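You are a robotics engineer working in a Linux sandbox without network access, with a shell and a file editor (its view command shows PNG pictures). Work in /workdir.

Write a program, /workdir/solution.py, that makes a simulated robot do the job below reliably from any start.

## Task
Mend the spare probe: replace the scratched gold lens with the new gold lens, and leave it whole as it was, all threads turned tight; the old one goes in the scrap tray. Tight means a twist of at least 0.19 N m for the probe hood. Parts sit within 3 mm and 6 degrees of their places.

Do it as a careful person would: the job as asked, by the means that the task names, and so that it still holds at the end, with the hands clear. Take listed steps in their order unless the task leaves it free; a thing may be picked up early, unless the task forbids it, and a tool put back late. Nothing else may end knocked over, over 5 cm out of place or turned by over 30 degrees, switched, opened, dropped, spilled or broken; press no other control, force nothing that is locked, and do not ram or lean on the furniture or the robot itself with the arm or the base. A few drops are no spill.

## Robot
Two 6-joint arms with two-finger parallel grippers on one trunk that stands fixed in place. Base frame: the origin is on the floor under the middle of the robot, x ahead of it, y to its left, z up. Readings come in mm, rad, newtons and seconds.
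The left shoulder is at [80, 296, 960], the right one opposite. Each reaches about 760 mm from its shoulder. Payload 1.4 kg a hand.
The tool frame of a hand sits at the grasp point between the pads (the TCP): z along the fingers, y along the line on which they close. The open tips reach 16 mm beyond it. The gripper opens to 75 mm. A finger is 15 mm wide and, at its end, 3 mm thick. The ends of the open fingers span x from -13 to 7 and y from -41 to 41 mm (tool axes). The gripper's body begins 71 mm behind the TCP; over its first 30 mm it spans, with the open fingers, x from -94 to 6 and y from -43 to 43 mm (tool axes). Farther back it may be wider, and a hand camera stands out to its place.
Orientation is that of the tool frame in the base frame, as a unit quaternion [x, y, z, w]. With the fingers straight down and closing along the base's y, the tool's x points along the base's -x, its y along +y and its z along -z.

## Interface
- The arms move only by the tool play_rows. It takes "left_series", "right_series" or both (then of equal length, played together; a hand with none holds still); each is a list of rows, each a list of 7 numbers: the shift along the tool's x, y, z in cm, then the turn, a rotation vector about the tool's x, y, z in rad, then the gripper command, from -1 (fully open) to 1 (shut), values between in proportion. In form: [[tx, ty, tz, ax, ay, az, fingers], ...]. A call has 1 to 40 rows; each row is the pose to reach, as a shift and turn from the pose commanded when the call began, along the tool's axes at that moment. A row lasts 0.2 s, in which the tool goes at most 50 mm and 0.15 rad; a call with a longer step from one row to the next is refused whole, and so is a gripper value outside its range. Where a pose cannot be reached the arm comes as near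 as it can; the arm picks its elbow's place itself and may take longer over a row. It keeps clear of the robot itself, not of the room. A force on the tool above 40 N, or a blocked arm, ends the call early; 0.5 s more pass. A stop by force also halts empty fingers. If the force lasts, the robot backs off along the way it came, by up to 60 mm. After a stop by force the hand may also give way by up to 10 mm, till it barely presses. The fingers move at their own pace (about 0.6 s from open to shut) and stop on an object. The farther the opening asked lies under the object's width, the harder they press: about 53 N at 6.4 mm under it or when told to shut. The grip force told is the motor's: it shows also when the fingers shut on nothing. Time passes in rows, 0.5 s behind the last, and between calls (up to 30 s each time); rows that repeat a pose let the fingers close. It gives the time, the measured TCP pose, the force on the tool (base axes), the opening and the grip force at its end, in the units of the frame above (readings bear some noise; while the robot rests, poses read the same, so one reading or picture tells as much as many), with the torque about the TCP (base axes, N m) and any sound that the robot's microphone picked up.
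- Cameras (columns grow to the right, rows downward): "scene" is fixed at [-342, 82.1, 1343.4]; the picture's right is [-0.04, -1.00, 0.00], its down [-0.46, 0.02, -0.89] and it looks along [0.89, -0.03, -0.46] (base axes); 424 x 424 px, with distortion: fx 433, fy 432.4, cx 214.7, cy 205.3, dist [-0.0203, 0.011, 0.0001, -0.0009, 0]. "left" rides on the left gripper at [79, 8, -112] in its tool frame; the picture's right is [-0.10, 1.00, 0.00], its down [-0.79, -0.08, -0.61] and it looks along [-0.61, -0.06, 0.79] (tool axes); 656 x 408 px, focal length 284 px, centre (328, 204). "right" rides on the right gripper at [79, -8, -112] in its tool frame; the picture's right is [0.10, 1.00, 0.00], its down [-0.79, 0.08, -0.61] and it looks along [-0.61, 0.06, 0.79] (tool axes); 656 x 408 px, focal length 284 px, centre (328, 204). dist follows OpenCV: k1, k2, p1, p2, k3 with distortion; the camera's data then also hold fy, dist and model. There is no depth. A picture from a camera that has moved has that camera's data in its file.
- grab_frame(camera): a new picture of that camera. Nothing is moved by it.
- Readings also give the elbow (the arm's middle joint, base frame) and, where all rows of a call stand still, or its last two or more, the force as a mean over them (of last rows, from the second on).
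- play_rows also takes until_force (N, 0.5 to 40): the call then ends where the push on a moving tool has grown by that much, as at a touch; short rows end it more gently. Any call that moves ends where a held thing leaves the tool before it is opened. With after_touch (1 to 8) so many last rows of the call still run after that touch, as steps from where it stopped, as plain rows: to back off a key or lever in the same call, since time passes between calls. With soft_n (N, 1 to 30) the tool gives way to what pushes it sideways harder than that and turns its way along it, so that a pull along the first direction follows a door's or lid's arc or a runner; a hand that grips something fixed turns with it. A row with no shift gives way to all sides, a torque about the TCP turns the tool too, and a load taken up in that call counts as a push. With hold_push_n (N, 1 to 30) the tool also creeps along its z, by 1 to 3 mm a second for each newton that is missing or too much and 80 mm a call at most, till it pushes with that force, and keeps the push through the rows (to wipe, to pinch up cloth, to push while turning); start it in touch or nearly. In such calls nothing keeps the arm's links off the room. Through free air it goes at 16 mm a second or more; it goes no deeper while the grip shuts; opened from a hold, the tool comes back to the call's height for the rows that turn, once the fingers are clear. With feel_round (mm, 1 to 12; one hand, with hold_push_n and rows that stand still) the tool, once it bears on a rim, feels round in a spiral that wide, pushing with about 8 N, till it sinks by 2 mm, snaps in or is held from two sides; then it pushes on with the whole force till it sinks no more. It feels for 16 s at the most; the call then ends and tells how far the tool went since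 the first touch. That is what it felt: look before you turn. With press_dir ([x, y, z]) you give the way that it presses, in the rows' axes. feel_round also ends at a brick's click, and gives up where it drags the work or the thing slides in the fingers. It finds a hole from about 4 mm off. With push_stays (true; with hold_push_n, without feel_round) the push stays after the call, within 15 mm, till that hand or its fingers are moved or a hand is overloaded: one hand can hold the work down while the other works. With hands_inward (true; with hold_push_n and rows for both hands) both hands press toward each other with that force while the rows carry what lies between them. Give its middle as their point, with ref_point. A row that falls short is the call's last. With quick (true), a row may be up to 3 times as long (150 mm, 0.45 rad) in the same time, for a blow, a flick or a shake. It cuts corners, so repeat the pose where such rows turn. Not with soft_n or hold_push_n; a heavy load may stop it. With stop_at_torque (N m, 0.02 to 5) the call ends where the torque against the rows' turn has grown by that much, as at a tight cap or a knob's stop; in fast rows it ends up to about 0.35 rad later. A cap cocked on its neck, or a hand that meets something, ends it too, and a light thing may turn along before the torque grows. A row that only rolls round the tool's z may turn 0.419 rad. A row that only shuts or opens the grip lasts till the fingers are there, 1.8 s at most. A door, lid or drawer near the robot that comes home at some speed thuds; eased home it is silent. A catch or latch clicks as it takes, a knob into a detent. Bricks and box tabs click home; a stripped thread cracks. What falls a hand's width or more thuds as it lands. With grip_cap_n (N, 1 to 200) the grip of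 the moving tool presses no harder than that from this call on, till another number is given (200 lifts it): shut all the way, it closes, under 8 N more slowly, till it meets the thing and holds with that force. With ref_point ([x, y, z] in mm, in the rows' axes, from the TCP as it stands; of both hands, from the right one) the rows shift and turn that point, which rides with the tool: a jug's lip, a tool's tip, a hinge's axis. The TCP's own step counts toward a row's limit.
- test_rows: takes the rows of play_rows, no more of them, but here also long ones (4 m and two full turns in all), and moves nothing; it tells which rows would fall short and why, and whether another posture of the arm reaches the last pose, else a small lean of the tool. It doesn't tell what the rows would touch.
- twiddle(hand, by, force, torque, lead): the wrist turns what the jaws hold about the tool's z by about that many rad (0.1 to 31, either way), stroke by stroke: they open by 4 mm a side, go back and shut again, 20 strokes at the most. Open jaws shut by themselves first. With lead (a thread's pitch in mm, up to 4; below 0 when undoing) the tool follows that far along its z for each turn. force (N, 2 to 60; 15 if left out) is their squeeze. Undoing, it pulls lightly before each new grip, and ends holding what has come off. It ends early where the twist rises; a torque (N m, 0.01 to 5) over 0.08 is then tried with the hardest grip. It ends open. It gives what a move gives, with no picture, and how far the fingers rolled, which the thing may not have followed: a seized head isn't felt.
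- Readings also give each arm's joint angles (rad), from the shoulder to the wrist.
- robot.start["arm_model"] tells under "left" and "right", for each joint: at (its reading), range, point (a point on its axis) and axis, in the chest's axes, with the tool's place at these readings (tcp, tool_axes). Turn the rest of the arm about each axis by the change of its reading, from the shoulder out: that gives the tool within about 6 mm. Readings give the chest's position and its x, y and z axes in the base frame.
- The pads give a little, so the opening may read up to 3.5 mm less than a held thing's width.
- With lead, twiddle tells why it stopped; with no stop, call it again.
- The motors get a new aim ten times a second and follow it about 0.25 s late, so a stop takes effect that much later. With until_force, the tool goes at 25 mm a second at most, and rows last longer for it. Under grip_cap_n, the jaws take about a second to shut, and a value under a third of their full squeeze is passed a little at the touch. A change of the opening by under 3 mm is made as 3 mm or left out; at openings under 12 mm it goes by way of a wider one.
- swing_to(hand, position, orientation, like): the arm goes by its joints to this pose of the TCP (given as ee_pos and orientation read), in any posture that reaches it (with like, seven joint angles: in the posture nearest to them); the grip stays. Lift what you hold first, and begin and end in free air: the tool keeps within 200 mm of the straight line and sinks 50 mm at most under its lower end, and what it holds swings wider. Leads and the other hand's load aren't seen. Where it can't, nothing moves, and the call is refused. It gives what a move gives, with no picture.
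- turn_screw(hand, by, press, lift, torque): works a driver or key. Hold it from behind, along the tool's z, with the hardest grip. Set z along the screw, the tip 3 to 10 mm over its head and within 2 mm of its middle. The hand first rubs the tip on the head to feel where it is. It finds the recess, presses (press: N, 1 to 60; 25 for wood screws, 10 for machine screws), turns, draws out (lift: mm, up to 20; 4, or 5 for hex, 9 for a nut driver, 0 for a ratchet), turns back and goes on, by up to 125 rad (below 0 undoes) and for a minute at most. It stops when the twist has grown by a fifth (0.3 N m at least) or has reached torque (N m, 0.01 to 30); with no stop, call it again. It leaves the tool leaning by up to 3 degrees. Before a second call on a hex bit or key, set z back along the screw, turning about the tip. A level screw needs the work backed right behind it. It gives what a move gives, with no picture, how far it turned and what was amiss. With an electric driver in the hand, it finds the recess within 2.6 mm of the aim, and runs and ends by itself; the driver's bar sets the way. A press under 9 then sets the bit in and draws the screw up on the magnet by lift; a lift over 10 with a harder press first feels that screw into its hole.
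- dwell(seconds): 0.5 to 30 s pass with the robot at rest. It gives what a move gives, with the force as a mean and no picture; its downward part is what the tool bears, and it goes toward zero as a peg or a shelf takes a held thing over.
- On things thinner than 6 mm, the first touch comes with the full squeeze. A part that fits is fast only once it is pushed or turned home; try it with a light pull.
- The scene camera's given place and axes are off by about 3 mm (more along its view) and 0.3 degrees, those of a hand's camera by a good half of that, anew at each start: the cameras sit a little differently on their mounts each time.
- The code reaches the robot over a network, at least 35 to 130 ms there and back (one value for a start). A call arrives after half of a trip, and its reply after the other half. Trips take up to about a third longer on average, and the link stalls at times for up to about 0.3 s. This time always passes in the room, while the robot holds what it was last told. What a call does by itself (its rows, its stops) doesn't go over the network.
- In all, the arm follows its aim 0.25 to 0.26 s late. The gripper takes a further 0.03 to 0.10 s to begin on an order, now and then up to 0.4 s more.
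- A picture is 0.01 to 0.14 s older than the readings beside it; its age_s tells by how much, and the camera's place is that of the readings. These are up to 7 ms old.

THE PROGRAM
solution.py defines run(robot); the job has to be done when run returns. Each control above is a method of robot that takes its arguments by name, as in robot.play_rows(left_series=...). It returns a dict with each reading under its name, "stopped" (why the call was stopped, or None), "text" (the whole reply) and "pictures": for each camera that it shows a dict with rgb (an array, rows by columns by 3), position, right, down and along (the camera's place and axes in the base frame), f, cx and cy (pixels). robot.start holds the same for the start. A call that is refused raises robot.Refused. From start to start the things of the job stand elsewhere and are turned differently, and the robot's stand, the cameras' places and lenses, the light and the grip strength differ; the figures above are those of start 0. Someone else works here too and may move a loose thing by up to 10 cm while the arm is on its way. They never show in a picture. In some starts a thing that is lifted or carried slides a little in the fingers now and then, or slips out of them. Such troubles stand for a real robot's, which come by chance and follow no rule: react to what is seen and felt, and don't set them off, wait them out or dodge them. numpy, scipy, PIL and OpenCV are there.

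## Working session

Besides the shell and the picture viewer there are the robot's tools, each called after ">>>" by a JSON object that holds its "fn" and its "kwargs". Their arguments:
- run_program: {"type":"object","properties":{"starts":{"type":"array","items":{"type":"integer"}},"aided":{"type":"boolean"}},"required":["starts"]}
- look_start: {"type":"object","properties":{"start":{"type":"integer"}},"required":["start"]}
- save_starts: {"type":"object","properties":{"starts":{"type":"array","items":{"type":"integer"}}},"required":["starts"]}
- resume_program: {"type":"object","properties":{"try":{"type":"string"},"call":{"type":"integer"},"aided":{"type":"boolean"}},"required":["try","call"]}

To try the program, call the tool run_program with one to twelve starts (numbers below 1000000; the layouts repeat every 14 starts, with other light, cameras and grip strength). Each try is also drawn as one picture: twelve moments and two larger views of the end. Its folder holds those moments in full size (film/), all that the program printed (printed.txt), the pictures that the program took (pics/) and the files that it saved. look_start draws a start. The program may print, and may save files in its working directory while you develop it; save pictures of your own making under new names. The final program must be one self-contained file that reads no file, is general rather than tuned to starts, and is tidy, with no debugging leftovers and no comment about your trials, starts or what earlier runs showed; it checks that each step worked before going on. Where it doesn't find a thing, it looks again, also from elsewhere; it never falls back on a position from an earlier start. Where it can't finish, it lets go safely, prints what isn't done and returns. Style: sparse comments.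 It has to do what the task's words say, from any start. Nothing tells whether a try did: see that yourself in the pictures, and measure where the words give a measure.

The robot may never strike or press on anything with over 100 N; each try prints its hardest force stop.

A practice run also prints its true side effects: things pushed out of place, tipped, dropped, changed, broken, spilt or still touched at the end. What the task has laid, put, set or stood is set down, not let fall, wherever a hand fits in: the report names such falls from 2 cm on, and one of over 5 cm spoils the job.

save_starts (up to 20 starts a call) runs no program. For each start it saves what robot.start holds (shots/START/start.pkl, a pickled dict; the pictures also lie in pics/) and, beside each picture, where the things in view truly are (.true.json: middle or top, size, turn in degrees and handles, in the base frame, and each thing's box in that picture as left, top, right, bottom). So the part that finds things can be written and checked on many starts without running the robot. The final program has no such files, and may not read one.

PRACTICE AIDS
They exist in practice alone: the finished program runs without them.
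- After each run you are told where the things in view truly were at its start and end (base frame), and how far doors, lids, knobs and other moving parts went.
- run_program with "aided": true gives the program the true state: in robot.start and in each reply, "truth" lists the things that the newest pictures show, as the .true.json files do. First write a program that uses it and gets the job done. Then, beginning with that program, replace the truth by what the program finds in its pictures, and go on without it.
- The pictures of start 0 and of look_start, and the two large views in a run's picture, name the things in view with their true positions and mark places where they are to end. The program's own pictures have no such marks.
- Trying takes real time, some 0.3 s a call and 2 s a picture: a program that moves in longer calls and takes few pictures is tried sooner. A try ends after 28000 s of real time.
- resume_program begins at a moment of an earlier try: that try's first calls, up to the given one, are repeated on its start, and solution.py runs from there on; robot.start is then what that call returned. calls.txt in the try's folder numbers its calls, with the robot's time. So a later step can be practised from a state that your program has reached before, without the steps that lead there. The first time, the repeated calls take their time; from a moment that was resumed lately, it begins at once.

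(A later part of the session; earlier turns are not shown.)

>>> {"fn": "run_program", "kwargs": {"starts": [236,237,238,239,241,244,246,249], "aided": true}}

```text
start 236: the program ran to its end; ended at 532 s after 269 calls; force stops 0; side effects: none; picture: runs/038_start236/film.png
truly, at the start (base frame, mm): gold lens middle [471.0, 49.0, 750.0], turned -157.0 degrees; red stop ring middle [407.0, 124.0, 849.0], turned -45.0 degrees; probe hood middle [407.0, 124.0, 837.0], turned -45.0 degrees; scrap tray top [316.0, 54.0, 743.0], turned 8.0 degrees; scrap tray middle [316.0, 54.0, 752.0], turned 8.0 degrees; leaflet middle [620.0, 294.0, 873.0], turned -52.0 degrees
truly, at the end (base frame, mm): gold lens middle [471.0, 49.0, 750.0], turned -157.0 degrees; blue lens middle [401.0, -58.0, 750.0], turned 40.0 degrees; probe hood middle [474.0, 212.0, 772.0], turned 152.0 degrees; scratched gold lens middle [319.0, 50.0, 754.0], turned -107.0 degrees; scrap tray top [316.0, 54.0, 743.0], turned 8.0 degrees; leaflet middle [620.0, 294.0, 873.0], turned -52.0 degrees; scrap tray middle [316.0, 54.0, 752.0], turned 8.0 degrees; brown mailer right lid wing middle [115.0, 556.0, 741.0], turned to 0.0 degrees (shut 90.0, open 0.0)
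truly, parts that move: brown mailer right lid wing turns from 90 (shut) to 0 (open) degrees: 0 at the start, 0 to 0 on the way, 0 at the end
[214] Mishap: DEV drop.

start 237: the program ran to its end; ended at 599 s after 314 calls; force stops 0; side effects: none; picture: runs/038_start237/film.png
truly, at the start (base frame, mm): gold lens middle [468.0, 166.0, 750.0], turned -168.0 degrees; probe hood middle [513.0, 88.0, 837.0], turned -45.0 degrees; scrap tray top [634.0, -21.0, 743.0], turned -91.0 degrees; sphere case middle [202.0, 244.0, 752.0], turned -47.0 degrees; optical flat case middle [272.0, 315.0, 749.0], turned -47.0 degrees; leaflet middle [612.0, 332.0, 873.0], turned -57.0 degrees
truly, at the end (base frame, mm): gold lens middle [468.0, 166.0, 750.0], turned -168.0 degrees; blue lens middle [435.0, -27.0, 750.0], turned -61.0 degrees; red stop ring middle [299.0, 146.0, 750.0], turned 8.0 degrees; probe hood middle [383.0, 55.0, 772.0], turned 127.0 degrees; scratched gold lens middle [628.0, -16.0, 754.0], turned -20.0 degrees; scrap tray top [634.0, -21.0, 743.0], turned -91.0 degrees; optical flat case middle [272.0, 315.0, 749.0], turned -47.0 degrees; leaflet middle [612.0, 332.0, 873.0], turned -57.0 degrees
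truly, parts that move: brown mailer right lid wing turns from 90 (shut) to 0 (open) degrees: 0 at the start, 0 to 0 on the way, 0 at the end; brown mailer right inner wall turns from 90 (shut) to 0 (open) degrees: 0 at the start, 0 to 0 on the way, 0 at the end
[137] Mishap: DEV drop.
[207] Mishap: DEV drop.

start 238: the program ran to its end; ended at 641 s after 321 calls; force stops 0; side effects: none; picture: runs/038_start238/film.png
truly, at the start (base frame, mm): gold lens middle [500.0, -53.0, 750.0], turned 78.0 degrees; red stop ring middle [442.0, 159.0, 849.0], turned -45.0 degrees; probe hood middle [442.0, 159.0, 837.0], turned -45.0 degrees; scrap tray top [450.0, 34.0, 743.0], turned -38.0 degrees; leaflet middle [553.0, 325.0, 873.0], turned -47.0 degrees; optical flat case middle [202.0, 385.0, 749.0], turned -47.0 degrees; scrap tray middle [450.0, 34.0, 752.0], turned -38.0 degrees
truly, at the end (base frame, mm): gold lens middle [500.0, -53.0, 750.0], turned 78.0 degrees; blue lens middle [347.0, 294.0, 750.0], turned -127.0 degrees; red stop ring middle [311.0, 219.0, 750.0], turned -138.0 degrees; probe hood middle [340.0, 102.0, 772.0], turned 63.0 degrees; scratched gold lens middle [452.0, 37.0, 754.0], turned -1.0 degrees; scrap tray top [450.0, 34.0, 743.0], turned -38.0 degrees; leaflet middle [553.0, 325.0, 873.0], turned -47.0 degrees; optical flat case middle [202.0, 385.0, 749.0], turned -47.0 degrees; scrap tray middle [450.0, 34.0, 752.0], turned -38.0 degrees
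truly, parts that move: brown mailer right inner wall turns from 90 (shut) to 0 (open) degrees: 0 at the start, 0 to 0 on the way, 0 at the end; brown mailer right back ear turns from 90 (shut) to 0 (open) degrees: 0 at the start, 0 to 0 on the way, 0 at the end; brown mailer right lid wing turns from 90 (shut) to 0 (open) degrees: 0 at the start, 0 to 0 on the way, 0 at the end; brown mailer right outer wall turns from 90 (shut) to 0 (open) degrees: -0 at the start, -0 to -0 on the way, -0 at the end
[140] Mishap: DEV drop.
[222] Mishap: DEV drop.
[261] Mishap: DEV drop.

start 239: the program ran to its end; ended at 1238 s after 641 calls; force stops 0; side effects: none; picture: runs/038_start239/film.png
truly, at the start (base frame, mm): gold lens middle [518.0, -39.0, 750.0], turned 105.0 degrees; red stop ring middle [513.0, 159.0, 849.0], turned -45.0 degrees; probe hood middle [513.0, 159.0, 837.0], turned -45.0 degrees; scrap tray top [654.0, 88.0, 743.0], turned -45.0 degrees; sphere case middle [202.0, 315.0, 752.0], turned -47.0 degrees; optical flat case middle [272.0, 385.0, 749.0], turned -47.0 degrees; brown mailer right inner wall middle [164.0, 416.0, 741.0], turned to 0.0 degrees (shut 90.0, open 0.0); scrap tray middle [654.0, 88.0, 752.0], turned -45.0 degrees
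truly, at the end (base frame, mm): gold lens middle [518.0, -39.0, 750.0], turned 105.0 degrees; blue lens middle [425.0, 324.0, 750.0], turned -86.0 degrees; red stop ring middle [389.0, 216.0, 750.0], turned -35.0 degrees; probe hood middle [409.0, 98.0, 772.0], turned -147.0 degrees; scratched gold lens middle [648.0, 84.0, 754.0], turned -76.0 degrees; scrap tray top [654.0, 88.0, 743.0], turned -45.0 degrees; optical flat case middle [272.0, 385.0, 749.0], turned -47.0 degrees; sphere case middle [202.0, 315.0, 752.0], turned -47.0 degrees; brown mailer right inner wall middle [164.0, 416.0, 741.0], turned to 0.0 degrees (shut 90.0, open 0.0); leaflet middle [717.0, 318.0, 873.0], turned -36.0 degrees; scrap tray middle [654.0, 88.0, 752.0], turned -45.0 degrees
truly, parts that move: brown mailer right inner wall turns from 90 (shut) to 0 (open) degrees: 0 at the start, 0 to 0 on the way, 0 at the end; brown mailer right lid wing turns from 90 (shut) to 0 (open) degrees: 0 at the start, 0 to 0 on the way, 0 at the end; brown mailer right wall top turns from 90 (shut) to 0 (open) degrees: 0 at the start, 0 to 0 on the way, 0 at the end; brown mailer right outer wall turns from 90 (shut) to 0 (open) degrees: -0 at the start, -0 to -0 on the way, -0 at the end; brown mailer right back ear turns from 90 (shut) to 0 (open) degrees: 0 at the start, 0 to 0 on the way, 0 at the end; brown mailer back wall turns from 90 (shut) to 0 (open) degrees: -0 at the start, -0 to -0 on the way, -0 at the end; brown mailer lid turns from 90 (shut) to 0 (open) degrees: -0 at the start, -0 to -0 on the way, -0 at the end
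[128] Mishap: DEV drop.
[152] Mishap: the hood is not where it was.
[175] Mishap: the hood is not where it was.
[199] Mishap: the hood is not where it was.
[226] Mishap: the hood is not where it was.
[303] Mishap: DEV drop.
[419] Mishap: DEV drop.
[553] Mishap: the scratched lens does not come to rest at the table's height.

start 241: the program ran to its end; ended at 1044 s after 542 calls; force stops 0; side effects: pr front on the floor; picture: runs/038_start241/film.png
truly, at the start (base frame, mm): gold lens middle [543.0, -96.0, 750.0], turned 157.0 degrees; red stop ring middle [442.0, 159.0, 849.0], turned -45.0 degrees; probe hood middle [442.0, 159.0, 837.0], turned -45.0 degrees; scrap tray top [482.0, 16.0, 743.0], turned 92.0 degrees; optical flat case middle [202.0, 385.0, 749.0], turned -47.0 degrees; brown mailer right lid wing middle [151.0, 592.0, 741.0], turned to 0.0 degrees (shut 90.0, open 0.0); scrap tray middle [482.0, 16.0, 752.0], turned 92.0 degrees; brown mailer back wall middle [23.0, 603.0, 741.0], turned to -0.0 degrees (shut 90.0, open 0.0); brown mailer tuck flap middle [136.0, 716.0, 741.0], turned to -0.0 degrees (shut 90.0, open 0.0); leaflet middle [237.0, 817.0, 873.0], turned -45.0 degrees; brown mailer middle [-35.0, 544.0, 741.0], turned -45.0 degrees; leaflet middle [528.0, 306.0, 873.0], turned -47.0 degrees; brown mailer front wall middle [-94.0, 486.0, 741.0], turned to 0.0 degrees (shut 90.0, open 0.0)
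truly, at the end (base frame, mm): gold lens middle [543.0, -96.0, 750.0], turned 157.0 degrees; blue lens middle [302.0, 10.0, 10.0], turned 0.0 degrees; red stop ring middle [284.0, 130.0, 750.0], turned 28.0 degrees; probe hood middle [353.0, 94.0, 772.0], turned 158.0 degrees; scratched gold lens middle [442.0, 159.0, 819.0], turned -45.0 degrees; scrap tray top [482.0, 16.0, 743.0], turned 92.0 degrees; leaflet middle [528.0, 306.0, 873.0], turned -47.0 degrees; optical flat case middle [202.0, 385.0, 749.0], turned -47.0 degrees; scrap tray middle [482.0, 16.0, 752.0], turned 92.0 degrees
truly, parts that move: brown mailer right lid wing turns from 90 (shut) to 0 (open) degrees: 0 at the start, 0 to 0 on the way, 0 at the end; brown mailer back wall turns from 90 (shut) to 0 (open) degrees: -0 at the start, -0 to -0 on the way, -0 at the end; brown mailer tuck flap turns from 90 (shut) to 0 (open) degrees: -0 at the start, -0 to -0 on the way, -0 at the end; brown mailer front wall turns from 90 (shut) to 0 (open) degrees: 0 at the start, 0 to 0 on the way, 0 at the end; brown mailer right inner wall turns from 90 (shut) to 0 (open) degrees: 0 at the start, 0 to 0 on the way, 0 at the end; brown mailer right back ear turns from 90 (shut) to 0 (open) degrees: 0 at the start, 0 to 0 on the way, 0 at the end
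[130] Mishap: DEV drop.
[216] Mishap: DEV drop.
[254] Mishap: DEV drop.
[275] Mishap: the blue ring is not where it was.
[298] Mishap: the blue ring is not where it was.
[379] Mishap: the hand does not get down to the blue ring.
[414] Mishap: the hand does not get down to the blue ring.
[450] Mishap: the hand does not get down to the blue ring.
[488] Mishap: the blue ring was not found.
[513] Mishap: the blue ring was not found.
[538] Mishap: the blue ring was not found.
[538] Stopped: the same step keeps failing. Not done: the scratched lens is not in the tray; the blue ring is not on the probe; the red ring is not on the probe; the hood is not on the probe; the new lens is not on the probe; the hood is not checked as tight.

start 244: the program ran to its end; ended at 715 s after 344 calls; force stops 0; side effects: none; picture: runs/038_start244/film.png
truly, at the start (base frame, mm): gold lens middle [563.0, 77.0, 750.0], turned -58.0 degrees; probe hood middle [513.0, 159.0, 837.0], turned -45.0 degrees; scrap tray top [514.0, -56.0, 743.0], turned -112.0 degrees; scrap tray middle [514.0, -56.0, 752.0], turned -112.0 degrees; optical flat case middle [272.0, 385.0, 749.0], turned -47.0 degrees; leaflet middle [620.0, 306.0, 873.0], turned -47.0 degrees
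truly, at the end (base frame, mm): gold lens middle [563.0, 77.0, 750.0], turned -58.0 degrees; blue lens middle [513.0, 160.0, 834.0], turned -45.0 degrees; red stop ring middle [393.0, 220.0, 755.0], turned 7.0 degrees; probe hood middle [417.0, 90.0, 772.0], turned 105.0 degrees; scratched gold lens middle [513.0, 159.0, 819.0], turned -45.0 degrees; scrap tray top [514.0, -56.0, 743.0], turned -112.0 degrees; scrap tray middle [514.0, -56.0, 752.0], turned -112.0 degrees; leaflet middle [620.0, 306.0, 873.0], turned -47.0 degrees
truly, parts that move: brown mailer right inner wall turns from 90 (shut) to 0 (open) degrees: 0 at the start, 0 to 0 on the way, 0 at the end; brown mailer right wall top turns from 90 (shut) to 0 (open) degrees: 0 at the start, 0 to 0 on the way, 0 at the end; brown mailer right outer wall turns from 90 (shut) to 0 (open) degrees: -0 at the start, -0 to -0 on the way, -0 at the end; brown mailer right lid wing turns from 90 (shut) to 0 (open) degrees: 0 at the start, 0 to 0 on the way, 0 at the end
[135] Mishap: DEV drop.
[202] Mishap: DEV drop.
[222] Mishap: the red ring is not where it was.
[240] Mishap: the red ring is not where it was.
[258] Mishap: the red ring is not where it was.
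[272] Mishap: the red ring is not where it was.
[290] Mishap: the red ring is not where it was.
[308] Mishap: the red ring is not where it was.
[326] Mishap: the red ring is not where it was.
[340] Mishap: the red ring is not where it was.
[340] Stopped: the same step keeps failing. Not done: the scratched lens is not in the tray; the red ring is not on the probe; the hood is not on the probe; the new lens is not on the probe; the hood is not checked as tight.

start 246: the program ran to its end; ended at 520 s after 267 calls; force stops 0; side effects: none; picture: runs/038_start246/film.png
truly, at the start (base frame, mm): gold lens middle [498.0, 64.0, 750.0], turned -98.0 degrees; red stop ring middle [407.0, 124.0, 849.0], turned -45.0 degrees; probe hood middle [407.0, 124.0, 837.0], turned -45.0 degrees; scrap tray top [384.0, -74.0, 743.0], turned -79.0 degrees; scrap tray middle [384.0, -74.0, 752.0], turned -79.0 degrees; leaflet middle [571.0, 369.0, 873.0], turned -47.0 degrees
truly, at the end (base frame, mm): gold lens middle [498.0, 64.0, 750.0], turned -98.0 degrees; blue lens middle [406.0, 124.0, 834.0], turned -44.0 degrees; red stop ring middle [406.0, 124.0, 849.0], turned -43.0 degrees; probe hood middle [267.0, 543.0, 761.0], turned 103.0 degrees; scratched gold lens middle [406.0, 124.0, 819.0], turned -45.0 degrees; scrap tray top [384.0, -74.0, 743.0], turned -79.0 degrees; scrap tray middle [384.0, -74.0, 752.0], turned -79.0 degrees; leaflet middle [571.0, 369.0, 873.0], turned -47.0 degrees; brown mailer right back ear middle [64.0, 490.0, 741.0], turned to 0.0 degrees (shut 90.0, open 0.0); brown mailer right outer wall middle [12.0, 426.0, 741.0], turned to -0.0 degrees (shut 90.0, open 0.0)
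truly, parts that move: brown mailer right back ear turns from 90 (shut) to 0 (open) degrees: 0 at the start, 0 to 0 on the way, 0 at the end; brown mailer right outer wall turns from 90 (shut) to 0 (open) degrees: -0 at the start, -0 to -0 on the way, -0 at the end; brown mailer back wall turns from 90 (shut) to 0 (open) degrees: -0 at the start, -0 to -0 on the way, -0 at the end; brown mailer right lid wing turns from 90 (shut) to 0 (open) degrees: 0 at the start, 0 to 0 on the way, 0 at the end; brown mailer tuck flap turns from 90 (shut) to 0 (open) degrees: -0 at the start, -0 to -0 on the way, -0 at the end; brown mailer lid turns from 90 (shut) to 0 (open) degrees: -0 at the start, -0 to -0 on the way, -0 at the end
[136] Mishap: DEV drop.
[175] Mishap: the hood was not found.
[219] Mishap: the hood was not found.
[263] Mishap: the hood was not found.
[263] Stopped: the same step keeps failing. Not done: the scratched lens is not in the tray; the hood is not on the probe; the new lens is not on the probe; the hood is not checked as tight.

start 249: the program ran to its end; ended at 587 s after 319 calls; force stops 0; side effects: none; picture: runs/038_start249/film.png
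truly, at the start (base frame, mm): gold lens middle [497.0, 185.0, 750.0], turned -5.0 degrees; red stop ring middle [407.0, 124.0, 849.0], turned -45.0 degrees; probe hood middle [407.0, 124.0, 837.0], turned -45.0 degrees; scrap tray top [513.0, 72.0, 743.0], turned 128.0 degrees; leaflet middle [548.0, 364.0, 873.0], turned -37.0 degrees; optical flat case middle [166.0, 350.0, 749.0], turned -47.0 degrees; scrap tray middle [513.0, 72.0, 752.0], turned 128.0 degrees
truly, at the end (base frame, mm): gold lens middle [497.0, 185.0, 750.0], turned -5.0 degrees; blue lens middle [417.0, 3.0, 750.0], turned -126.0 degrees; red stop ring middle [362.0, 252.0, 750.0], turned -23.0 degrees; probe hood middle [327.0, 50.0, 772.0], turned 115.0 degrees; scratched gold lens middle [527.0, 70.0, 754.0], turned 14.0 degrees; scrap tray top [513.0, 72.0, 743.0], turned 128.0 degrees; leaflet middle [548.0, 364.0, 873.0], turned -37.0 degrees; optical flat case middle [166.0, 350.0, 749.0], turned -47.0 degrees; scrap tray middle [513.0, 72.0, 752.0], turned 128.0 degrees
[122] Mishap: it slipped out of the fingers.
[252] Mishap: DEV drop.
```

```bash
cd /workdir; ls; ls runs | tail -30; wc -l src/*.py; cat dev/build.sh; cat dev/ev.sh; cat dev/lg.sh
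```

```text
dev
mont.py
pics
runs
shots
solution.py
src
src_ctx2
src_ctx3
src_ctx4
src_ctx5
src_ctx6a
start0
view
032_start216
032_start218
033_start224
033_start225
033_start226
033_start227
033_start228
033_start229
033_start230
033_start231
033_start232
033_start233
033_start234
033_start235
034_start225
035_start225
036_start223
036_start225
036_start227
036_start230
037_start225
037_start226
038_start236
038_start237
038_start238
038_start239
038_start241
038_start244
038_start246
038_start249
  256 src/p1_arm.py
  384 src/p2_eye.py
  854 src/p3_job.py
 1494 total
#!/bin/bash
cd /workdir
{ cat src/p1_arm.py; echo; echo; cat src/p2_eye.py; echo; cat src/p3_job.py; for f in "$@"; do cat dev/$f.py; done; } > solution.py
[ "$1" = dbg ] || sed -i '/^ *log(/d' solution.py
python3 -c "import ast;ast.parse(open('solution.py').read())"
#!/bin/bash
# ev.sh RUN [a b]: main events
/workdir/dev/lg.sh $1 ${2:-0} ${3:-9999} 150 | grep "PRINT\|>> stand\|>> take\|identified\|\] way\|DROP\|Error\|STOP" | grep -v "\] pitch"| sed 's/array//g' | cut -c1-120
#!/bin/bash
# lg.sh RUN a b : log lines between calls a and b
awk -v a=$2 -v b=$3 '/^\[/{n=substr($1,2); if(n=="")n=$2; n=n+0} n>=a&&n<=b' /workdir/runs/$1/log.txt | sed 's/off \[[^]]*\]//; s/probe \[[^]]*\]//; s/  */ /g' | cut -c1-${4:-170}
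```

```bash
cd /workdir; cat src/p1_arm.py
```

```text
"""Replaces the scratched gold lens of the spare probe, with the left arm and its hand camera.

Lengths are in mm, poses are 4x4 matrices in the base frame. A part's own frame sits at the
middle of its top, with z along its axis.
"""
import collections
import itertools

import cv2
import numpy as np
from numpy.linalg import inv, norm
from scipy.spatial.transform import Rotation

TABLE = 740.0
UP = np.array([0.0, 0.0, 1.0])


class Trouble(Exception):
    """A step did not work."""


def turn(w):
    return cv2.Rodrigues(np.asarray(w, float))[0]


def angle_of(R):
    return Rotation.from_matrix(R).as_rotvec()


def pose(p, R=np.eye(3)):
    T = np.eye(4)
    T[:3, :3], T[:3, 3] = R, p
    return T


def apply(T, X):
    return np.asarray(X, float) @ T[:3, :3].T + T[:3, 3]


def nudged(T, d):
    return pose(T[:3, 3] + d[:3], turn(d[3:]) @ T[:3, :3])


def raised(T, dz):
    return pose(T[:3, 3] + dz * UP, T[:3, :3])


def gap(A, B):
    """The shift and turn that take pose B to pose A."""
    return np.r_[A[:3, 3] - B[:3, 3], angle_of(A[:3, :3] @ B[:3, :3].T)]


def facing(heading, pitch):
    """The tool's axes for level jaws, with the fingers leaning from plumb toward the heading."""
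    return turn(UP * heading) @ turn([0, -pitch, 0]) @ np.diag([-1.0, 1.0, -1.0])


def read_pose(reply, hand):
    return pose(reply[hand + "_ee_pos"], Rotation.from_quat(reply[hand + "_orientation"]).as_matrix())


def row(start, goal, grip):
    step = inv(start) @ goal
    return [float(v) for v in (*step[:3, 3] / 10, *angle_of(step[:3, :3]), grip)]


# ---------------------------------------------------------------- the arm

JOINTS = [0, 1, 3, 4, 5, 6]
FRICTION = np.array([8, 30, 18, 21, 19, 15]) / 1000  # how far a joint's aim leads it, rad
LEVER = np.array([480, 450, 400, 240, 170, 40.0])
EFFORT = np.array([110, 70, 110, 25, 25, 5.0])
CARE = np.array([1, 1, 0.5, 45, 45, 25])


class Chain:
    def __init__(self, start):
        model, chest = start["arm_model"]["left"], np.array(start["chest position"])
        self.at = np.array(model["at"])[JOINTS]
        self.low, self.high = np.array(model["range"])[JOINTS].T
        self.point = np.array(model["point"])[JOINTS] + chest
        self.axis = np.array(model["axis"])[JOINTS]
        self.axis /= norm(self.axis, axis=1)[:, None]
        self.tool = pose(model["tcp"] + chest, Rotation.from_matrix(np.transpose(model["tool_axes"])).as_matrix())

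    def forward(self, q):
        """The tool's pose and its Jacobian."""
        T, axes, points = np.eye(4), [], []
        for axis, point, angle in zip(self.axis, self.point, q - self.at):
            axes.append(T[:3, :3] @ axis)
            points.append(apply(T, point))
            R = turn(axis * angle)
            T = T @ pose(point - R @ point, R)
        T = T @ self.tool
        return T, np.vstack([np.cross(axes, T[:3, 3] - points).T, np.transpose(axes)])

    def pose(self, q):
        return self.forward(q)[0]

    def solve(self, goal, q):
        """The joint angles for a pose, near q, or None."""
        for _ in range(40):
            T, J = self.forward(q)
            step = np.linalg.lstsq(J, gap(goal, T), rcond=None)[0]
            if np.abs(step).max() < 1e-5:
                return q
            q = q + step * min(1, 0.3 / np.abs(step).max())
            q[2] = max(q[2], 0.3)
        return None

    def bearing(self, p):
        return np.arctan2(p[1] - self.point[0, 1], p[0] - self.point[0, 0])

    def distance(self, p):
        return norm(p[:2] - self.point[0, :2])

    def room(self, q):
        """How far a posture is from the joints' ends and from a straight or folded elbow, rad."""
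        return -1.0 if q is None else min((q - self.low).min(), (self.high - q).min(), (q[2] - 0.5) / 2, 2.62 - q[2])


class Arm:
    """Moves the left arm joint by joint, leading each joint by what its friction takes."""

    def __init__(self, robot):
        self.robot = robot
        self.chain = Chain(robot.start)
        self.error = np.zeros(6)
        self.lead = np.array([-FRICTION, FRICTION])
        self.grip, self.load = -1.0, 0
        self.take(robot.start)
        self.aim = self.q.copy()

    def take(self, reply):
        self.reading = read_pose(reply, "left")
        self.width = reply["left_gripper_width"]
        self.twist = -np.dot(reply["left_ft_torque"], self.reading[:3, 2])
        q = np.array(reply["left_joint angles"])[JOINTS]
        T, J = self.chain.forward(q)
        self.q = q + J[:3].T @ np.linalg.solve(J[:3] @ J[:3].T + 3e4 * np.eye(3), gap(self.reading, T)[:3])

    @property
    def tool(self):
        return self.chain.pose(self.q + self.error)

    def solve(self, goal, near=None):
        if near is None:
            bearing = self.chain.bearing(goal[:3, 3])
            roll = np.arctan2(goal[1, 1], goal[0, 1]) - np.pi / 2 - bearing
            near = np.array([-bearing, 0.7, 1.3, 0.9, 1.57, (roll + np.pi) % (2 * np.pi) - np.pi])
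        q = self.chain.solve(goal, near + self.error)
        return None if q is None else q - self.error

    def room(self, goal):
        return self.chain.room(self.solve(goal))

    def play(self, aims, **options):
        """Plays joint aims as rows."""
        path = [self.aim]
        for aim in aims:
            aim = np.clip(aim, self.chain.low + 0.01, self.chain.high - 0.01)
            step = gap(self.chain.pose(aim), self.chain.pose(path[-1]))
            n = 1 + int(max(norm(step[:3]) / 42, norm(step[3:]) / 0.135))
            path += list(np.linspace(path[-1], aim, n + 1)[1:])
        for i in range(1, len(path), 40):
            start, part = self.chain.pose(self.aim), path[i:i + 40]
            try:
                reply = self.robot.play_rows(left_series=[row(start, self.chain.pose(q), self.grip) for q in part], **options)
            except self.robot.Refused as refusal:
                raise Trouble(f"a move was refused: {refusal}") from None
            self.take(reply)
            self.aim = self.q if reply["stopped"] or "out of reach" in reply["text"] else part[-1]
            if reply["stopped"] or self.width < self.load - 4:
                self.take(self.robot.dwell(seconds=1.5))
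                if self.width < self.load - 4:
                    self.load = 0
                    raise Trouble("it slipped out of the fingers")
                raise Trouble(reply["stopped"])

    def leads(self, way):
        return self.lead.mean(0) + way * (self.lead[1] - self.lead[0]) / 2

    def follow(self, goals):
        qs = [self.q]
        for goal in goals:
            qs.append(self.solve(goal, qs[-1]))
            if qs[-1] is None:
                raise Trouble("a place is out of the arm's reach")
        ways = np.clip(np.diff(qs, axis=0) * LEVER * len(goals) / 1.5, -1, 1)
        aims = [self.q + 0.7 * self.leads(ways[0])] + [q + self.leads(way) for q, way in zip(qs[1:], ways)]
        self.play(aims + aims[-1:])

    def move(self, goal, step=20.0):
        start = self.tool
        d = gap(goal, start)
        n = 2 + int(max(norm(d[:3]) / step, norm(d[3:]) / 0.1))
        self.follow([nudged(start, d * k / n) for k in range(1, n + 1)])

    def creep(self, goal):
        """Takes one small step toward a pose with as few joints as will do, and learns their friction."""
        T, J = self.chain.forward(self.q + self.error)
        miss, J = gap(goal, T) * CARE, J * CARE[:, None]
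        best = None
        for moving in itertools.product((0, 1), repeat=6):
            A = J * moving
            d = np.linalg.solve(A.T @ A + np.diag(EFFORT * 0.05) ** 2, A.T @ miss)
            cost = norm(miss - A @ d) ** 2 + np.dot(moving, (EFFORT * 0.005) ** 2)
            if best is None or cost < best[0]:
                best = cost, d
        d, start, before = best[1], self.aim, self.q
        way = np.sign(d)
        aim = self.q + self.leads(way) + 0.8 * d
        self.play([start + (aim - start) * k for k in (0.5, 0.8, 1, 1, 1)])
        for j in np.flatnonzero(way):
            seen = way[j] * (self.aim - self.q)[j] + 0.001 * (way[j] * (self.q - before)[j] < 0.001)
            self.lead[int(way[j] > 0), j] = way[j] * np.clip(seen, 0.3 * FRICTION[j] - 0.004, 1.5 * FRICTION[j] + 0.02)

    def settle(self, goal, within=0.7, tries=8):
        for _ in range(tries):
            miss = gap(goal, self.tool) * CARE
            if norm(miss[:3]) < within and norm(miss[3:]) < 0.6 + within / 3:
                return
            self.creep(goal)

    def glide(self, goal, step, push=4.5):
        """Creeps straight up or down to a pose; False where something holds the tool back."""
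        way, short, lead = np.sign(goal[2, 3] - self.tool[2, 3]), 0.0, self.lead.copy()
        while (left := way * (goal[2, 3] - self.tool[2, 3])) > 0.7:
            ask, z = min(step, max(left, 1.2)), self.tool[2, 3]
            self.creep(raised(goal, way * (ask - left)))
            short = max(0.0, short + 0.65 * ask - way * (self.tool[2, 3] - z))
            if short == 0:
                lead = self.lead.copy()
            if short > push:
                self.lead = lead
                return False
        return True

    def back_off(self, distance):
        """Lifts the hand; at the end of the arm's reach it draws back along the fingers."""
        self.move(max(raised(self.tool, distance), self.tool @ pose(-distance * UP), key=lambda T: min(0, self.room(T))), 8)

    def relax(self):
        self.play([self.q + self.leads(0)] * 2)

    def jaws(self, width, force=200):
        self.grip, self.load = 1 - width / 37.5, 0
        self.play([self.aim], grip_cap_n=force)

    def clamp(self, width, force):
        """Shuts the jaws; tells whether they hold a thing of about that width."""
        self.relax()
        self.jaws(0, force)
        self.load = self.width if abs(self.width + 1.2 - width) < 3.5 else 0
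        return self.load > 0
```

```bash
cd /workdir; cat src/p2_eye.py
```

```text
# ---------------------------------------------------------------- shapes

def circle(z, r, n, at=(0, 0)):
    a = (np.arange(n) + 0.5) * 2 * np.pi / n
    return np.c_[at[0] + r * np.cos(a), at[1] + r * np.sin(a), np.full(n, z)], np.c_[-np.sin(a), np.cos(a), 0 * a]


def line(p, q, n):
    p, q = np.array(p, float), np.array(q, float)
    return np.linspace(p, q, n + 2)[1:-1], np.tile((q - p) / norm(q - p), (n, 1))


class Shape:
    """A turned part: solids (z0, z1, r0, r1), rims (z, r) and straight flanks (z0, z1, r)."""

    def __init__(self, solids, rims=(), flanks=()):
        self.solids, self.rims, self.flanks = list(solids), list(rims), list(flanks)

    def put(self, other, z, seen=True):
        self.solids += [(a + z, b + z, r, s) for a, b, r, s in other.solids]
        if seen:
            self.rims += [(a + z, r) for a, r in other.rims]
            self.flanks += [(a + z, b + z, r) for a, b, r in other.flanks]
        return self

    def curves(self, eye):
        found = [circle(z, r, 48) for z, r in self.rims]
        for z0, z1, r in self.flanks:
            for side in (-1, 1):
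                a = np.arctan2(eye[1], eye[0]) + side * np.arccos(min(0.99, r / norm(eye[:2])))
                x, y = r * np.cos(a), r * np.sin(a)
                found.append(line([x, y, z0], [x, y, z1], int((z1 - z0) / 3)))
        return found

    def edges(self, eye):
        """Points on the edges that are seen from the eye, and the edges' directions."""
        X, D = (np.vstack(part) for part in zip(*self.curves(eye)))
        rays = X[:, None] + ((eye - X) / norm(eye - X, axis=1, keepdims=True))[:, None] * np.geomspace(1, 160, 70)[:, None]
        r = norm(rays[..., :2], axis=2) - np.where(norm(X[:, :2], axis=1, keepdims=True) > 28, 1.2, -0.15)
        seen = np.ones(len(X), bool)
        for z0, z1, r0, r1 in self.solids:
            seen &= ~(r < np.interp(rays[..., 2], [z0 + 0.1, z1 - 0.1], [r0, r1], left=-9, right=-9)).any(1)
        return X[seen], D[seen]

    def hull(self):
        return np.vstack([circle(z, r, 24)[0] for z0, z1, r0, r1 in self.solids for z, r in ((z0, r0), (z1, r1))])


PLATE, PLATE_TOP = np.array([44.3, 34.4]), 6.7
SCREWS = np.array([[1, 1], [-1, 1], [-1, -1], [1, -1]]) * [36.15, 26.1]
SEAT, RING_STEP, SPIGOT = 74.7, 15.0, 6.0
HOOD_TOP, HOOD_HEIGHT, THREAD = 129.4, 64.8, 4.0

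RING = Shape([(-15, 0, 15, 15), (-21, -15, 11, 11)], [(-0.2, 15), (-0.2, 11.3), (-15, 15)], [(-15, 0, 15)])
HOOD = Shape([(-64.8, -7.15, 22.2, 22.2), (-7.15, 0, 22.2, 14.1)],
             [(0, 8.68), (0, 14.1), (-7.15, 22.2), (-64.8, 22.2)], [(-64.8, -48, 22.2)])
TOPPLED_RING = Shape([], [(-15, 11), (-21, 11), (-21, 8.5)], [(-21, -15, 11)]).put(RING, 0)
TOPPLED_HOOD = Shape([], [(-64.8, 18), (-42.4, 22.2), (-19.3, 22.2)], [(-48, -7.15, 22.2)]).put(HOOD, 0)


class Probe(Shape):
    """The probe's fixed body, in a frame on the table under its axis."""

    def __init__(self, rings=0):
        super().__init__([(PLATE_TOP, 21.15, 26.85, 26.85), (21.15, 67, 20.75, 20.75), (67, SEAT, 20.75, 16.5)],
                         [(21.15, 26.85), (21.15, 20.75)], [(21.15, 64, 20.75)])
        if rings:
            top = SEAT + rings * RING_STEP
            self.solids += [(SEAT, top, 15, 15)]
            self.rims += [(SEAT + k * RING_STEP, 15) for k in range(rings)] + [(top - 0.2, 15), (top - 0.2, 11.3)]
            self.flanks += [(SEAT, top, 15)]

    def curves(self, eye):
        found = super().curves(eye)
        corners = np.c_[np.sign(SCREWS) * PLATE, np.full(4, PLATE_TOP)]
        for k, screw in enumerate(SCREWS):
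            found.append(line(corners[k], corners[k - 1], 12))
            X, D = circle(PLATE_TOP, 3.3, 20, screw)
            X[(X[:, :2] - screw) @ (eye[:2] - screw) < 0, 2] += 4.6
            found.append((X, D))
        return found


# ---------------------------------------------------------------- pictures

FINGER = [(5, -1, 17), (-11, -1, 17), (5, 4.5, 17), (-11, 4.5, 17), (7, -1, -71), (-70, -1, -71),
          (7, 24, -71), (-70, 24, -71), (7, 14, -30)]
HAND = [(x, y, z) for x in (7, -94) for y in (-62, 62) for z in (-66, -90)]
# lowest and highest hue, least saturation
COLOURS = {"gold": (33, 80, 0.25), "orange": (8, 32, 0.5), "red": (315, 370, 0.3), "blue": (208, 240, 0.52)}


class View:
    """A picture of the hand camera, and where that camera was."""

    def __init__(self, picture, arm):
        self.rgb = cv2.GaussianBlur(picture["rgb"].astype(np.float32), (0, 0), 0.6)
        self.f, self.centre = picture["f"], np.array([picture["cx"], picture["cy"]])
        axes = Rotation.from_matrix(np.c_[picture["right"], picture["down"], picture["along"]]).as_matrix()
        self.camera = pose(picture["position"], axes)
        self.q, self.mount = arm.q, inv(arm.reading) @ self.camera
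        self.frame = cv2.erode(np.ones(self.rgb.shape[:2], np.uint8), np.ones((7, 7)), borderValue=0)
        self.open = self.frame.copy()
        for side in (-1, 1):
            self.cover(apply(arm.reading, np.add(FINGER, [0, arm.width / 2, 0]) * [1, side, 1]))
        self.cover(apply(arm.reading, HAND))

    def project(self, X):
        Y = apply(inv(self.camera), X)
        return self.centre + self.f * Y[..., :2] / np.maximum(Y[..., 2:], 5)

    def on_level(self, u, z):
        ray = np.c_[(np.reshape(u, (-1, 2)) - self.centre) / self.f, np.ones(np.size(u) // 2)] @ self.camera[:3, :3].T
        return self.camera[:3, 3] + ray * (z - self.camera[2, 3]) / np.minimum(ray[:, 2:], -0.02)

    def cover(self, X):
        hull = cv2.convexHull(np.round(self.project(X)).astype(np.int32))
        cv2.fillConvexPoly(self.open, hull, 0)
        cv2.polylines(self.open, [hull], True, 0, 5)

    def pick(self, image, u):
        """An image's values at some points; 0 outside it."""
        x, y = np.moveaxis(np.round(u).astype(int), -1, 0)
        inside = (x >= 0) & (x < image.shape[1]) & (y >= 0) & (y < image.shape[0])
        return image[y * inside, x * inside] * inside

    def outline(self, shape, T):
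        X, D = shape.edges(apply(inv(T), self.camera[:3, 3]))
        u = self.project(apply(T, X))
        along = self.project(apply(T, X + 0.1 * D)) - u
        along /= norm(along, axis=1)[:, None] + 1e-9
        seen = self.pick(self.open, u) > 0
        return X[seen], u[seen], along[seen] @ [[0, 1], [-1, 0]]

    def nearest_edges(self, u, normal, reach):
        d = np.arange(-reach - 1, reach + 1.01, 0.5)
        profile = 0
        for k in (-1, 0, 1):
            m = (u[:, None] + d[:, None] * normal[:, None] + k * normal[:, None, ::-1] * [1, -1]).astype(np.float32)
            profile = profile + cv2.remap(self.rgb, m[..., 0], m[..., 1], cv2.INTER_CUBIC) / 3
        slope = norm(profile[:, 2:] - profile[:, :-2], axis=2)
        left, middle, right = slope[:, :-2], slope[:, 1:-1], slope[:, 2:]
        merit = ((middle >= right) & (middle > left)) * np.minimum(middle, 30) * np.exp(-1.4 * (d[2:-2] / reach) ** 2)
        best = np.arange(len(u)), merit.argmax(1)
        a, b, c = left[best], middle[best], right[best]
        offset = d[2:-2][best[1]] + 0.25 * np.clip((a - c) / np.minimum(a - 2 * b + c, -1e-6), -1, 1)
        return u + offset[:, None] * normal, np.clip((b - 2.5) / 8, 0, 1) * (merit[best] > 0)

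    def best_shift(self, shape, T, reach):
        """The shift across the view, within about that reach, at which a shape's edges match best."""
        _, u, normal = self.outline(shape, T)
        scale = apply(inv(self.camera), apply(T, shape.hull().mean(0)))[2] / self.f
        reach = int(np.clip(reach / scale, 6, 40))
        pad = ((reach, reach), (reach, reach), (0, 0))
        smooth = cv2.GaussianBlur(self.rgb, (0, 0), 0.8)
        gx, gy = (np.pad(cv2.Sobel(smooth, -1, *d) / 8 * self.open[..., None], pad) for d in ((1, 0), (0, 1)))
        match = np.zeros((2 * reach + 1, 2 * reach + 1))
        for (x, y), (nx, ny) in zip(np.round(u).astype(int), normal):
            box = np.s_[y:y + 2 * reach + 1, x:x + 2 * reach + 1]
            across, along = norm(gx[box] * nx + gy[box] * ny, axis=2), norm(gx[box] * ny - gy[box] * nx, axis=2)
            match += (across - along) / (across + along + 4)
        y, x = np.unravel_index(match.argmax(), match.shape)
        return self.camera[:3, :2] @ [x - reach, y - reach] * scale

    def refine(self, shape, T, spread, d):
        prior, score = inv(spread), 0.0
        information = prior
        for reach in (6, 4, 3, 2, 2):
            X, u, normal = self.outline(shape, nudged(T, d))
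            if len(X) < 30:
                return 0.0, d, spread
            edge, strength = self.nearest_edges(u, normal, reach)

            def misses(d):
                return ((self.project(apply(nudged(T, d), X)) - edge) * normal).sum(1)

            r = misses(d)
            J = np.transpose([(misses(d + e) - r) / e.sum() for e in np.diag([1e-2] * 3 + [1e-4] * 3)])
            for k in range(5):
                weight = strength / (1 + (r / (reach / 5 * (1 + 2 * (k == 0)))) ** 2) / 0.7 ** 2
                information = prior + J.T * weight @ J
                d = d - np.linalg.solve(information, prior @ d + J.T @ (weight * r))
                r = misses(d)
            score = np.mean((np.abs(r) < 0.7) & (strength > 0.1))
        return score, d, inv(information)

    def fit(self, shape, T, spread, reach):
        """Fits a shape's edges near pose T. Gives the share that match, the correction and its spread."""
        best = self.refine(shape, T, spread, np.zeros(6))
        if best[0] < 0.75:
            shift = self.best_shift(shape, T, reach)
            for depth in (0, -4, 4):
                start = np.r_[shift + depth * (T[:3, 3] - self.camera[:3, 3]) / norm(T[:3, 3] - self.camera[:3, 3]), 0, 0, 0]
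                best = max(best, self.refine(shape, T, spread, start), key=lambda fit: fit[0])
        return best

    def dark_spots(self):
        """The middles of round dark spots, and their radii in pixels."""
        grey = self.rgb[..., 1]
        around = cv2.morphologyEx(grey, cv2.MORPH_CLOSE, np.ones((45, 45)))
        dark = ((grey < 0.5 * around) & (self.open > 0)).astype(np.uint8)
        spots = []
        for contour in cv2.findContours(dark, cv2.RETR_LIST, cv2.CHAIN_APPROX_NONE)[0]:
            if len(contour) >= 6:
                (x, y), (a, b), _ = cv2.fitEllipse(contour)
                if 2 < max(a, b) < 70 and min(a, b) > 0.35 * max(a, b) and cv2.contourArea(contour) > 0.6 * a * b:
                    spots.append((x, y, (max(a, b) + 1) / 2))
        return np.reshape(spots, (-1, 3))

    def spots_of(self, spots, z, radius):
        """Where the dark spots of about that radius lie on a level."""
        X = self.on_level(spots[:, :2], z)
        size = spots[:, 2] * apply(inv(self.camera), X)[:, 2] / self.f / radius
        return X[(size > 0.7) & (size < 1.45)]

    def tint(self, u):
        """Where the picture is even, and how much less blue it is than most of the even ones among these points."""
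        light = np.log(cv2.GaussianBlur(self.rgb, (0, 0), 1.5) + 4)
        slope = np.hypot(cv2.Sobel(light, -1, 1, 0), cv2.Sobel(light, -1, 0, 1)).max(2) / 8
        blue = cv2.GaussianBlur(light[..., 2] - light[..., 0], (0, 0), 1.5)
        even = ((slope < 0.028) & (self.open > 0)).astype(np.uint8)
        u = u[self.pick(even, u) > 0]
        return even, (np.percentile(self.pick(blue, u), 65) if len(u) >= 10 else np.inf) - blue

    def bare_top(self, u):
        """The even, bluish region on which most of these points lie."""
        even, tint = self.tint(u)
        even &= np.abs(tint) < 0.09
        labels = cv2.connectedComponents(cv2.morphologyEx(even, cv2.MORPH_OPEN, np.ones((3, 3))), connectivity=4)[1]
        votes = np.bincount(self.pick(labels, u))
        return np.isin(labels, 1 + np.flatnonzero(votes[1:] >= 6)).astype(np.uint8)

    def silver(self, u):
        """What is grey beside the bluish table on which these points lie."""
        tint = self.tint(u)[1]
        return cv2.morphologyEx(self.open & (tint > 0.11) & (tint < 0.42), cv2.MORPH_OPEN, np.ones((7, 7)))

    def colour(self, name):
        hue, saturation, value = cv2.split(cv2.cvtColor(cv2.GaussianBlur(self.rgb, (0, 0), 0.8) / 255, cv2.COLOR_RGB2HSV))
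        low, high, least = COLOURS[name]
        return (((hue - low) % 360 < high - low) & (saturation > least) & (value > 0.08) & (self.open > 0)).astype(np.uint8)

    def share(self, name, X):
        """How much of the outline round some points has a colour."""
        inside = self.painted(self.project(X))
        return cv2.countNonZero(inside & self.colour(name)) / max(1, cv2.countNonZero(inside))

    def painted(self, u):
        return cv2.fillConvexPoly(np.zeros_like(self.open), cv2.convexHull(np.round(8 * u).astype(np.int32)), 1, shift=3) & self.open

    def blobs(self, mask, z, least, most):
        """Where the patches of a mask with a radius between two bounds lie on a level."""
        found = []
        for patch in patches(mask, 25):
            middle, radius = cv2.minEnclosingCircle(patch)
            X = self.on_level(middle, z)[0]
            if least < radius * apply(inv(self.camera), X)[2] / self.f < most:
                found.append(X)
        return found

    def fit_box(self, patch, corners):
        """Fits the outline of a box on the table to a patch. Gives their overlap and the box's pose."""
        def placed(x):
            return pose([x[0], x[1], TABLE], turn(UP * x[2] / 50))

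        def overlap(x):
            box = self.painted(self.project(apply(placed(x), corners)))
            return cv2.countNonZero(box & seen) / max(1, cv2.countNonZero(box | seen))

        seen, best = self.painted(patch), (0.0, None)
        middle = self.on_level(np.argwhere(seen).mean(0)[::-1], TABLE + corners[:, 2].mean())[0, :2]
        for yaw in np.arange(4) * np.pi / 4:
            x, step = np.r_[middle, 50 * yaw], 12.0
            while step > 0.7:
                trial = max((x + step * e for e in np.vstack([np.zeros(3), np.eye(3), -np.eye(3)])), key=overlap)
                x, step = trial, step / 2 if (trial == x).all() else step
            best = max(best, (overlap(x), placed(x)), key=lambda fit: fit[0])
        return best


def patches(mask, least):
    """The outlines of a mask's patches, largest first."""
    mask = cv2.morphologyEx(mask, cv2.MORPH_CLOSE, np.ones((3, 3)))
    hulls = [cv2.convexHull(c) for c in cv2.findContours(mask, cv2.RETR_EXTERNAL, cv2.CHAIN_APPROX_SIMPLE)[0]]
    return sorted((h[:, 0] for h in hulls if cv2.contourArea(h) > least), key=cv2.contourArea, reverse=True)


def spread_of(shift, degrees, axes=np.eye(3)):
    A = np.kron(np.eye(2), axes)
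    return A @ np.diag(np.r_[shift, np.radians(degrees)] ** 2) @ A.T


class Tracker:
    """A Kalman filter for the probe's place, the joints' offsets and play, and the camera's seat."""

    OFFSET, PLAY, SEATING = np.s_[3:9], np.s_[9:15], np.s_[15:]
    SLACK = np.array([3, 1, 1.5, 2, 3, 3]) / 1000
    FIRST_GUESS = np.r_[0, 0, 0, np.array([0, -10, 15, -10, 0, 0]) / 1000, np.zeros(12)]
    FIRST_SPREAD = np.diag(np.r_[60, 60, 0.3, np.array([15, 20, 25, 45, 35, 40]) / 1000, SLACK, 2, 2, 2.5, [0.004] * 3] ** 2)

    def __init__(self, arm):
        self.arm, self.q, self.mount = arm, arm.q, None
        self.x, self.spread = self.FIRST_GUESS, self.FIRST_SPREAD
        arm.error = self.x[self.OFFSET]

    def probe(self, x=None):
        x = self.x if x is None else x
        return pose([x[0], x[1], TABLE], turn(UP * x[2]))

    def camera(self, x=None):
        x = self.x if x is None else x
        return self.arm.chain.pose(self.arm.q + x[self.OFFSET] + x[self.PLAY]) @ self.seat(x)

    def seat(self, x=None):
        return nudged(self.mount, (self.x if x is None else x)[self.SEATING])

    def look(self):
        view = View(self.arm.robot.grab_frame(camera="left")["pictures"]["left"], self.arm)
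        self.mount = view.mount if self.mount is None else self.mount
        moved, self.q = np.abs(self.arm.q - self.q), self.arm.q
        keep, noise = np.ones(21), np.zeros(21)
        keep[self.PLAY] = np.exp(-moved / 0.008)
        noise[self.PLAY] = self.SLACK ** 2 * (1.05 - keep[self.PLAY] ** 2)
        noise[self.OFFSET] = (np.array([1, 8, 8, 10, 2, 1]) / 1000 * moved[:4].max()) ** 2
        self.x, self.spread = self.x * keep, self.spread * np.outer(keep, keep) + np.diag(noise)
        self.arm.error = self.x[self.OFFSET] + self.x[self.PLAY]
        view.camera = self.camera()
        return view

    def recall(self, view):
        """An earlier view, with its camera placed by what is known now."""
        view.camera = self.arm.chain.pose(view.q + self.x[self.OFFSET]) @ self.seat()
        return view

    def measure(self, view, shape, reach=10):
        """Fits the probe in a view; gives the share of edges that match, and the filter's new state."""
        x = self.x.copy()
        T = self.probe(x)
        J = np.transpose([gap(view.camera @ inv(self.camera(x + e)) @ self.probe(x + e), T) / 1e-5 for e in np.eye(21) * 1e-5])
        before = J @ self.spread @ J.T
        score, d, after = view.fit(shape, T, before, reach)
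        gain = self.spread @ J.T @ inv(before)
        seen = inv(view.camera) @ nudged(T, d)
        for _ in range(3):
            x += gain @ gap(view.camera @ seen, view.camera @ inv(self.camera(x)) @ self.probe(x))
        return score, x, self.spread - gain @ (before - after) @ gain.T

    def accept(self, view, x, spread):
        self.x, self.spread = x, (spread + spread.T) / 2
        self.arm.error = x[self.OFFSET] + x[self.PLAY]
        view.camera = self.camera()

    def find_probe(self, view):
        """Looks for the hood's hole above two of the plate's screws."""
        spots, tried, best = view.dark_spots(), [], (0.6,)
        screws = view.spots_of(spots, TABLE + 9, 3.7)[:, :2]
        for hole in view.spots_of(spots, TABLE + HOOD_TOP, 8.7)[:, :2]:
            near = screws[norm(screws - hole, axis=1) < 75]
            for (a, b), (m, n) in itertools.product(itertools.combinations(near, 2), itertools.permutations(SCREWS, 2)):
                yaw = np.arctan2(*(b - a)[::-1]) - np.arctan2(*(n - m)[::-1])
                middle = (a + b) / 2 - turn(UP * yaw)[:2, :2] @ (m + n) / 2
                place = np.r_[middle, (yaw + np.pi / 2) % np.pi - np.pi / 2]
                if abs(norm(b - a) / norm(n - m) - 1) > 0.12 or norm(middle - hole) > 22:
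                    continue
                if any(norm((place - old) * [1, 1, 50]) < 8 for old in tried):
                    continue
                tried.append(place)
                tilt = np.r_[(hole - middle) / HOOD_TOP @ [[0, 1], [-1, 0]], 0]
                shape = Probe().put(HOOD, HOOD_TOP)
                score, d, _ = view.refine(shape, self.probe(place), spread_of([20] * 3, [5] * 3), np.r_[0, 0, 0, tilt])
                if score > best[0] and norm(d[3:5]) < 0.15 and norm(d[:3]) < 35:
                    best = score, place, inv(view.camera) @ nudged(self.probe(place), d)
        if len(best) == 1:
            return False
        x, self.spread = np.r_[best[1], self.FIRST_GUESS[3:]], self.FIRST_SPREAD
        for _ in range(4):
            T = inv(self.camera(x)) @ self.probe(x)
            J = np.transpose([gap(inv(self.camera(x + e)) @ self.probe(x + e), T) / 1e-5 for e in np.eye(21) * 1e-5])
            x += self.spread @ J.T @ np.linalg.solve(J @ self.spread @ J.T, gap(best[2], T))
        self.accept(view, x, self.spread)
        self.accept(view, *self.measure(view, Probe().put(HOOD, HOOD_TOP))[1:])
        return True
```

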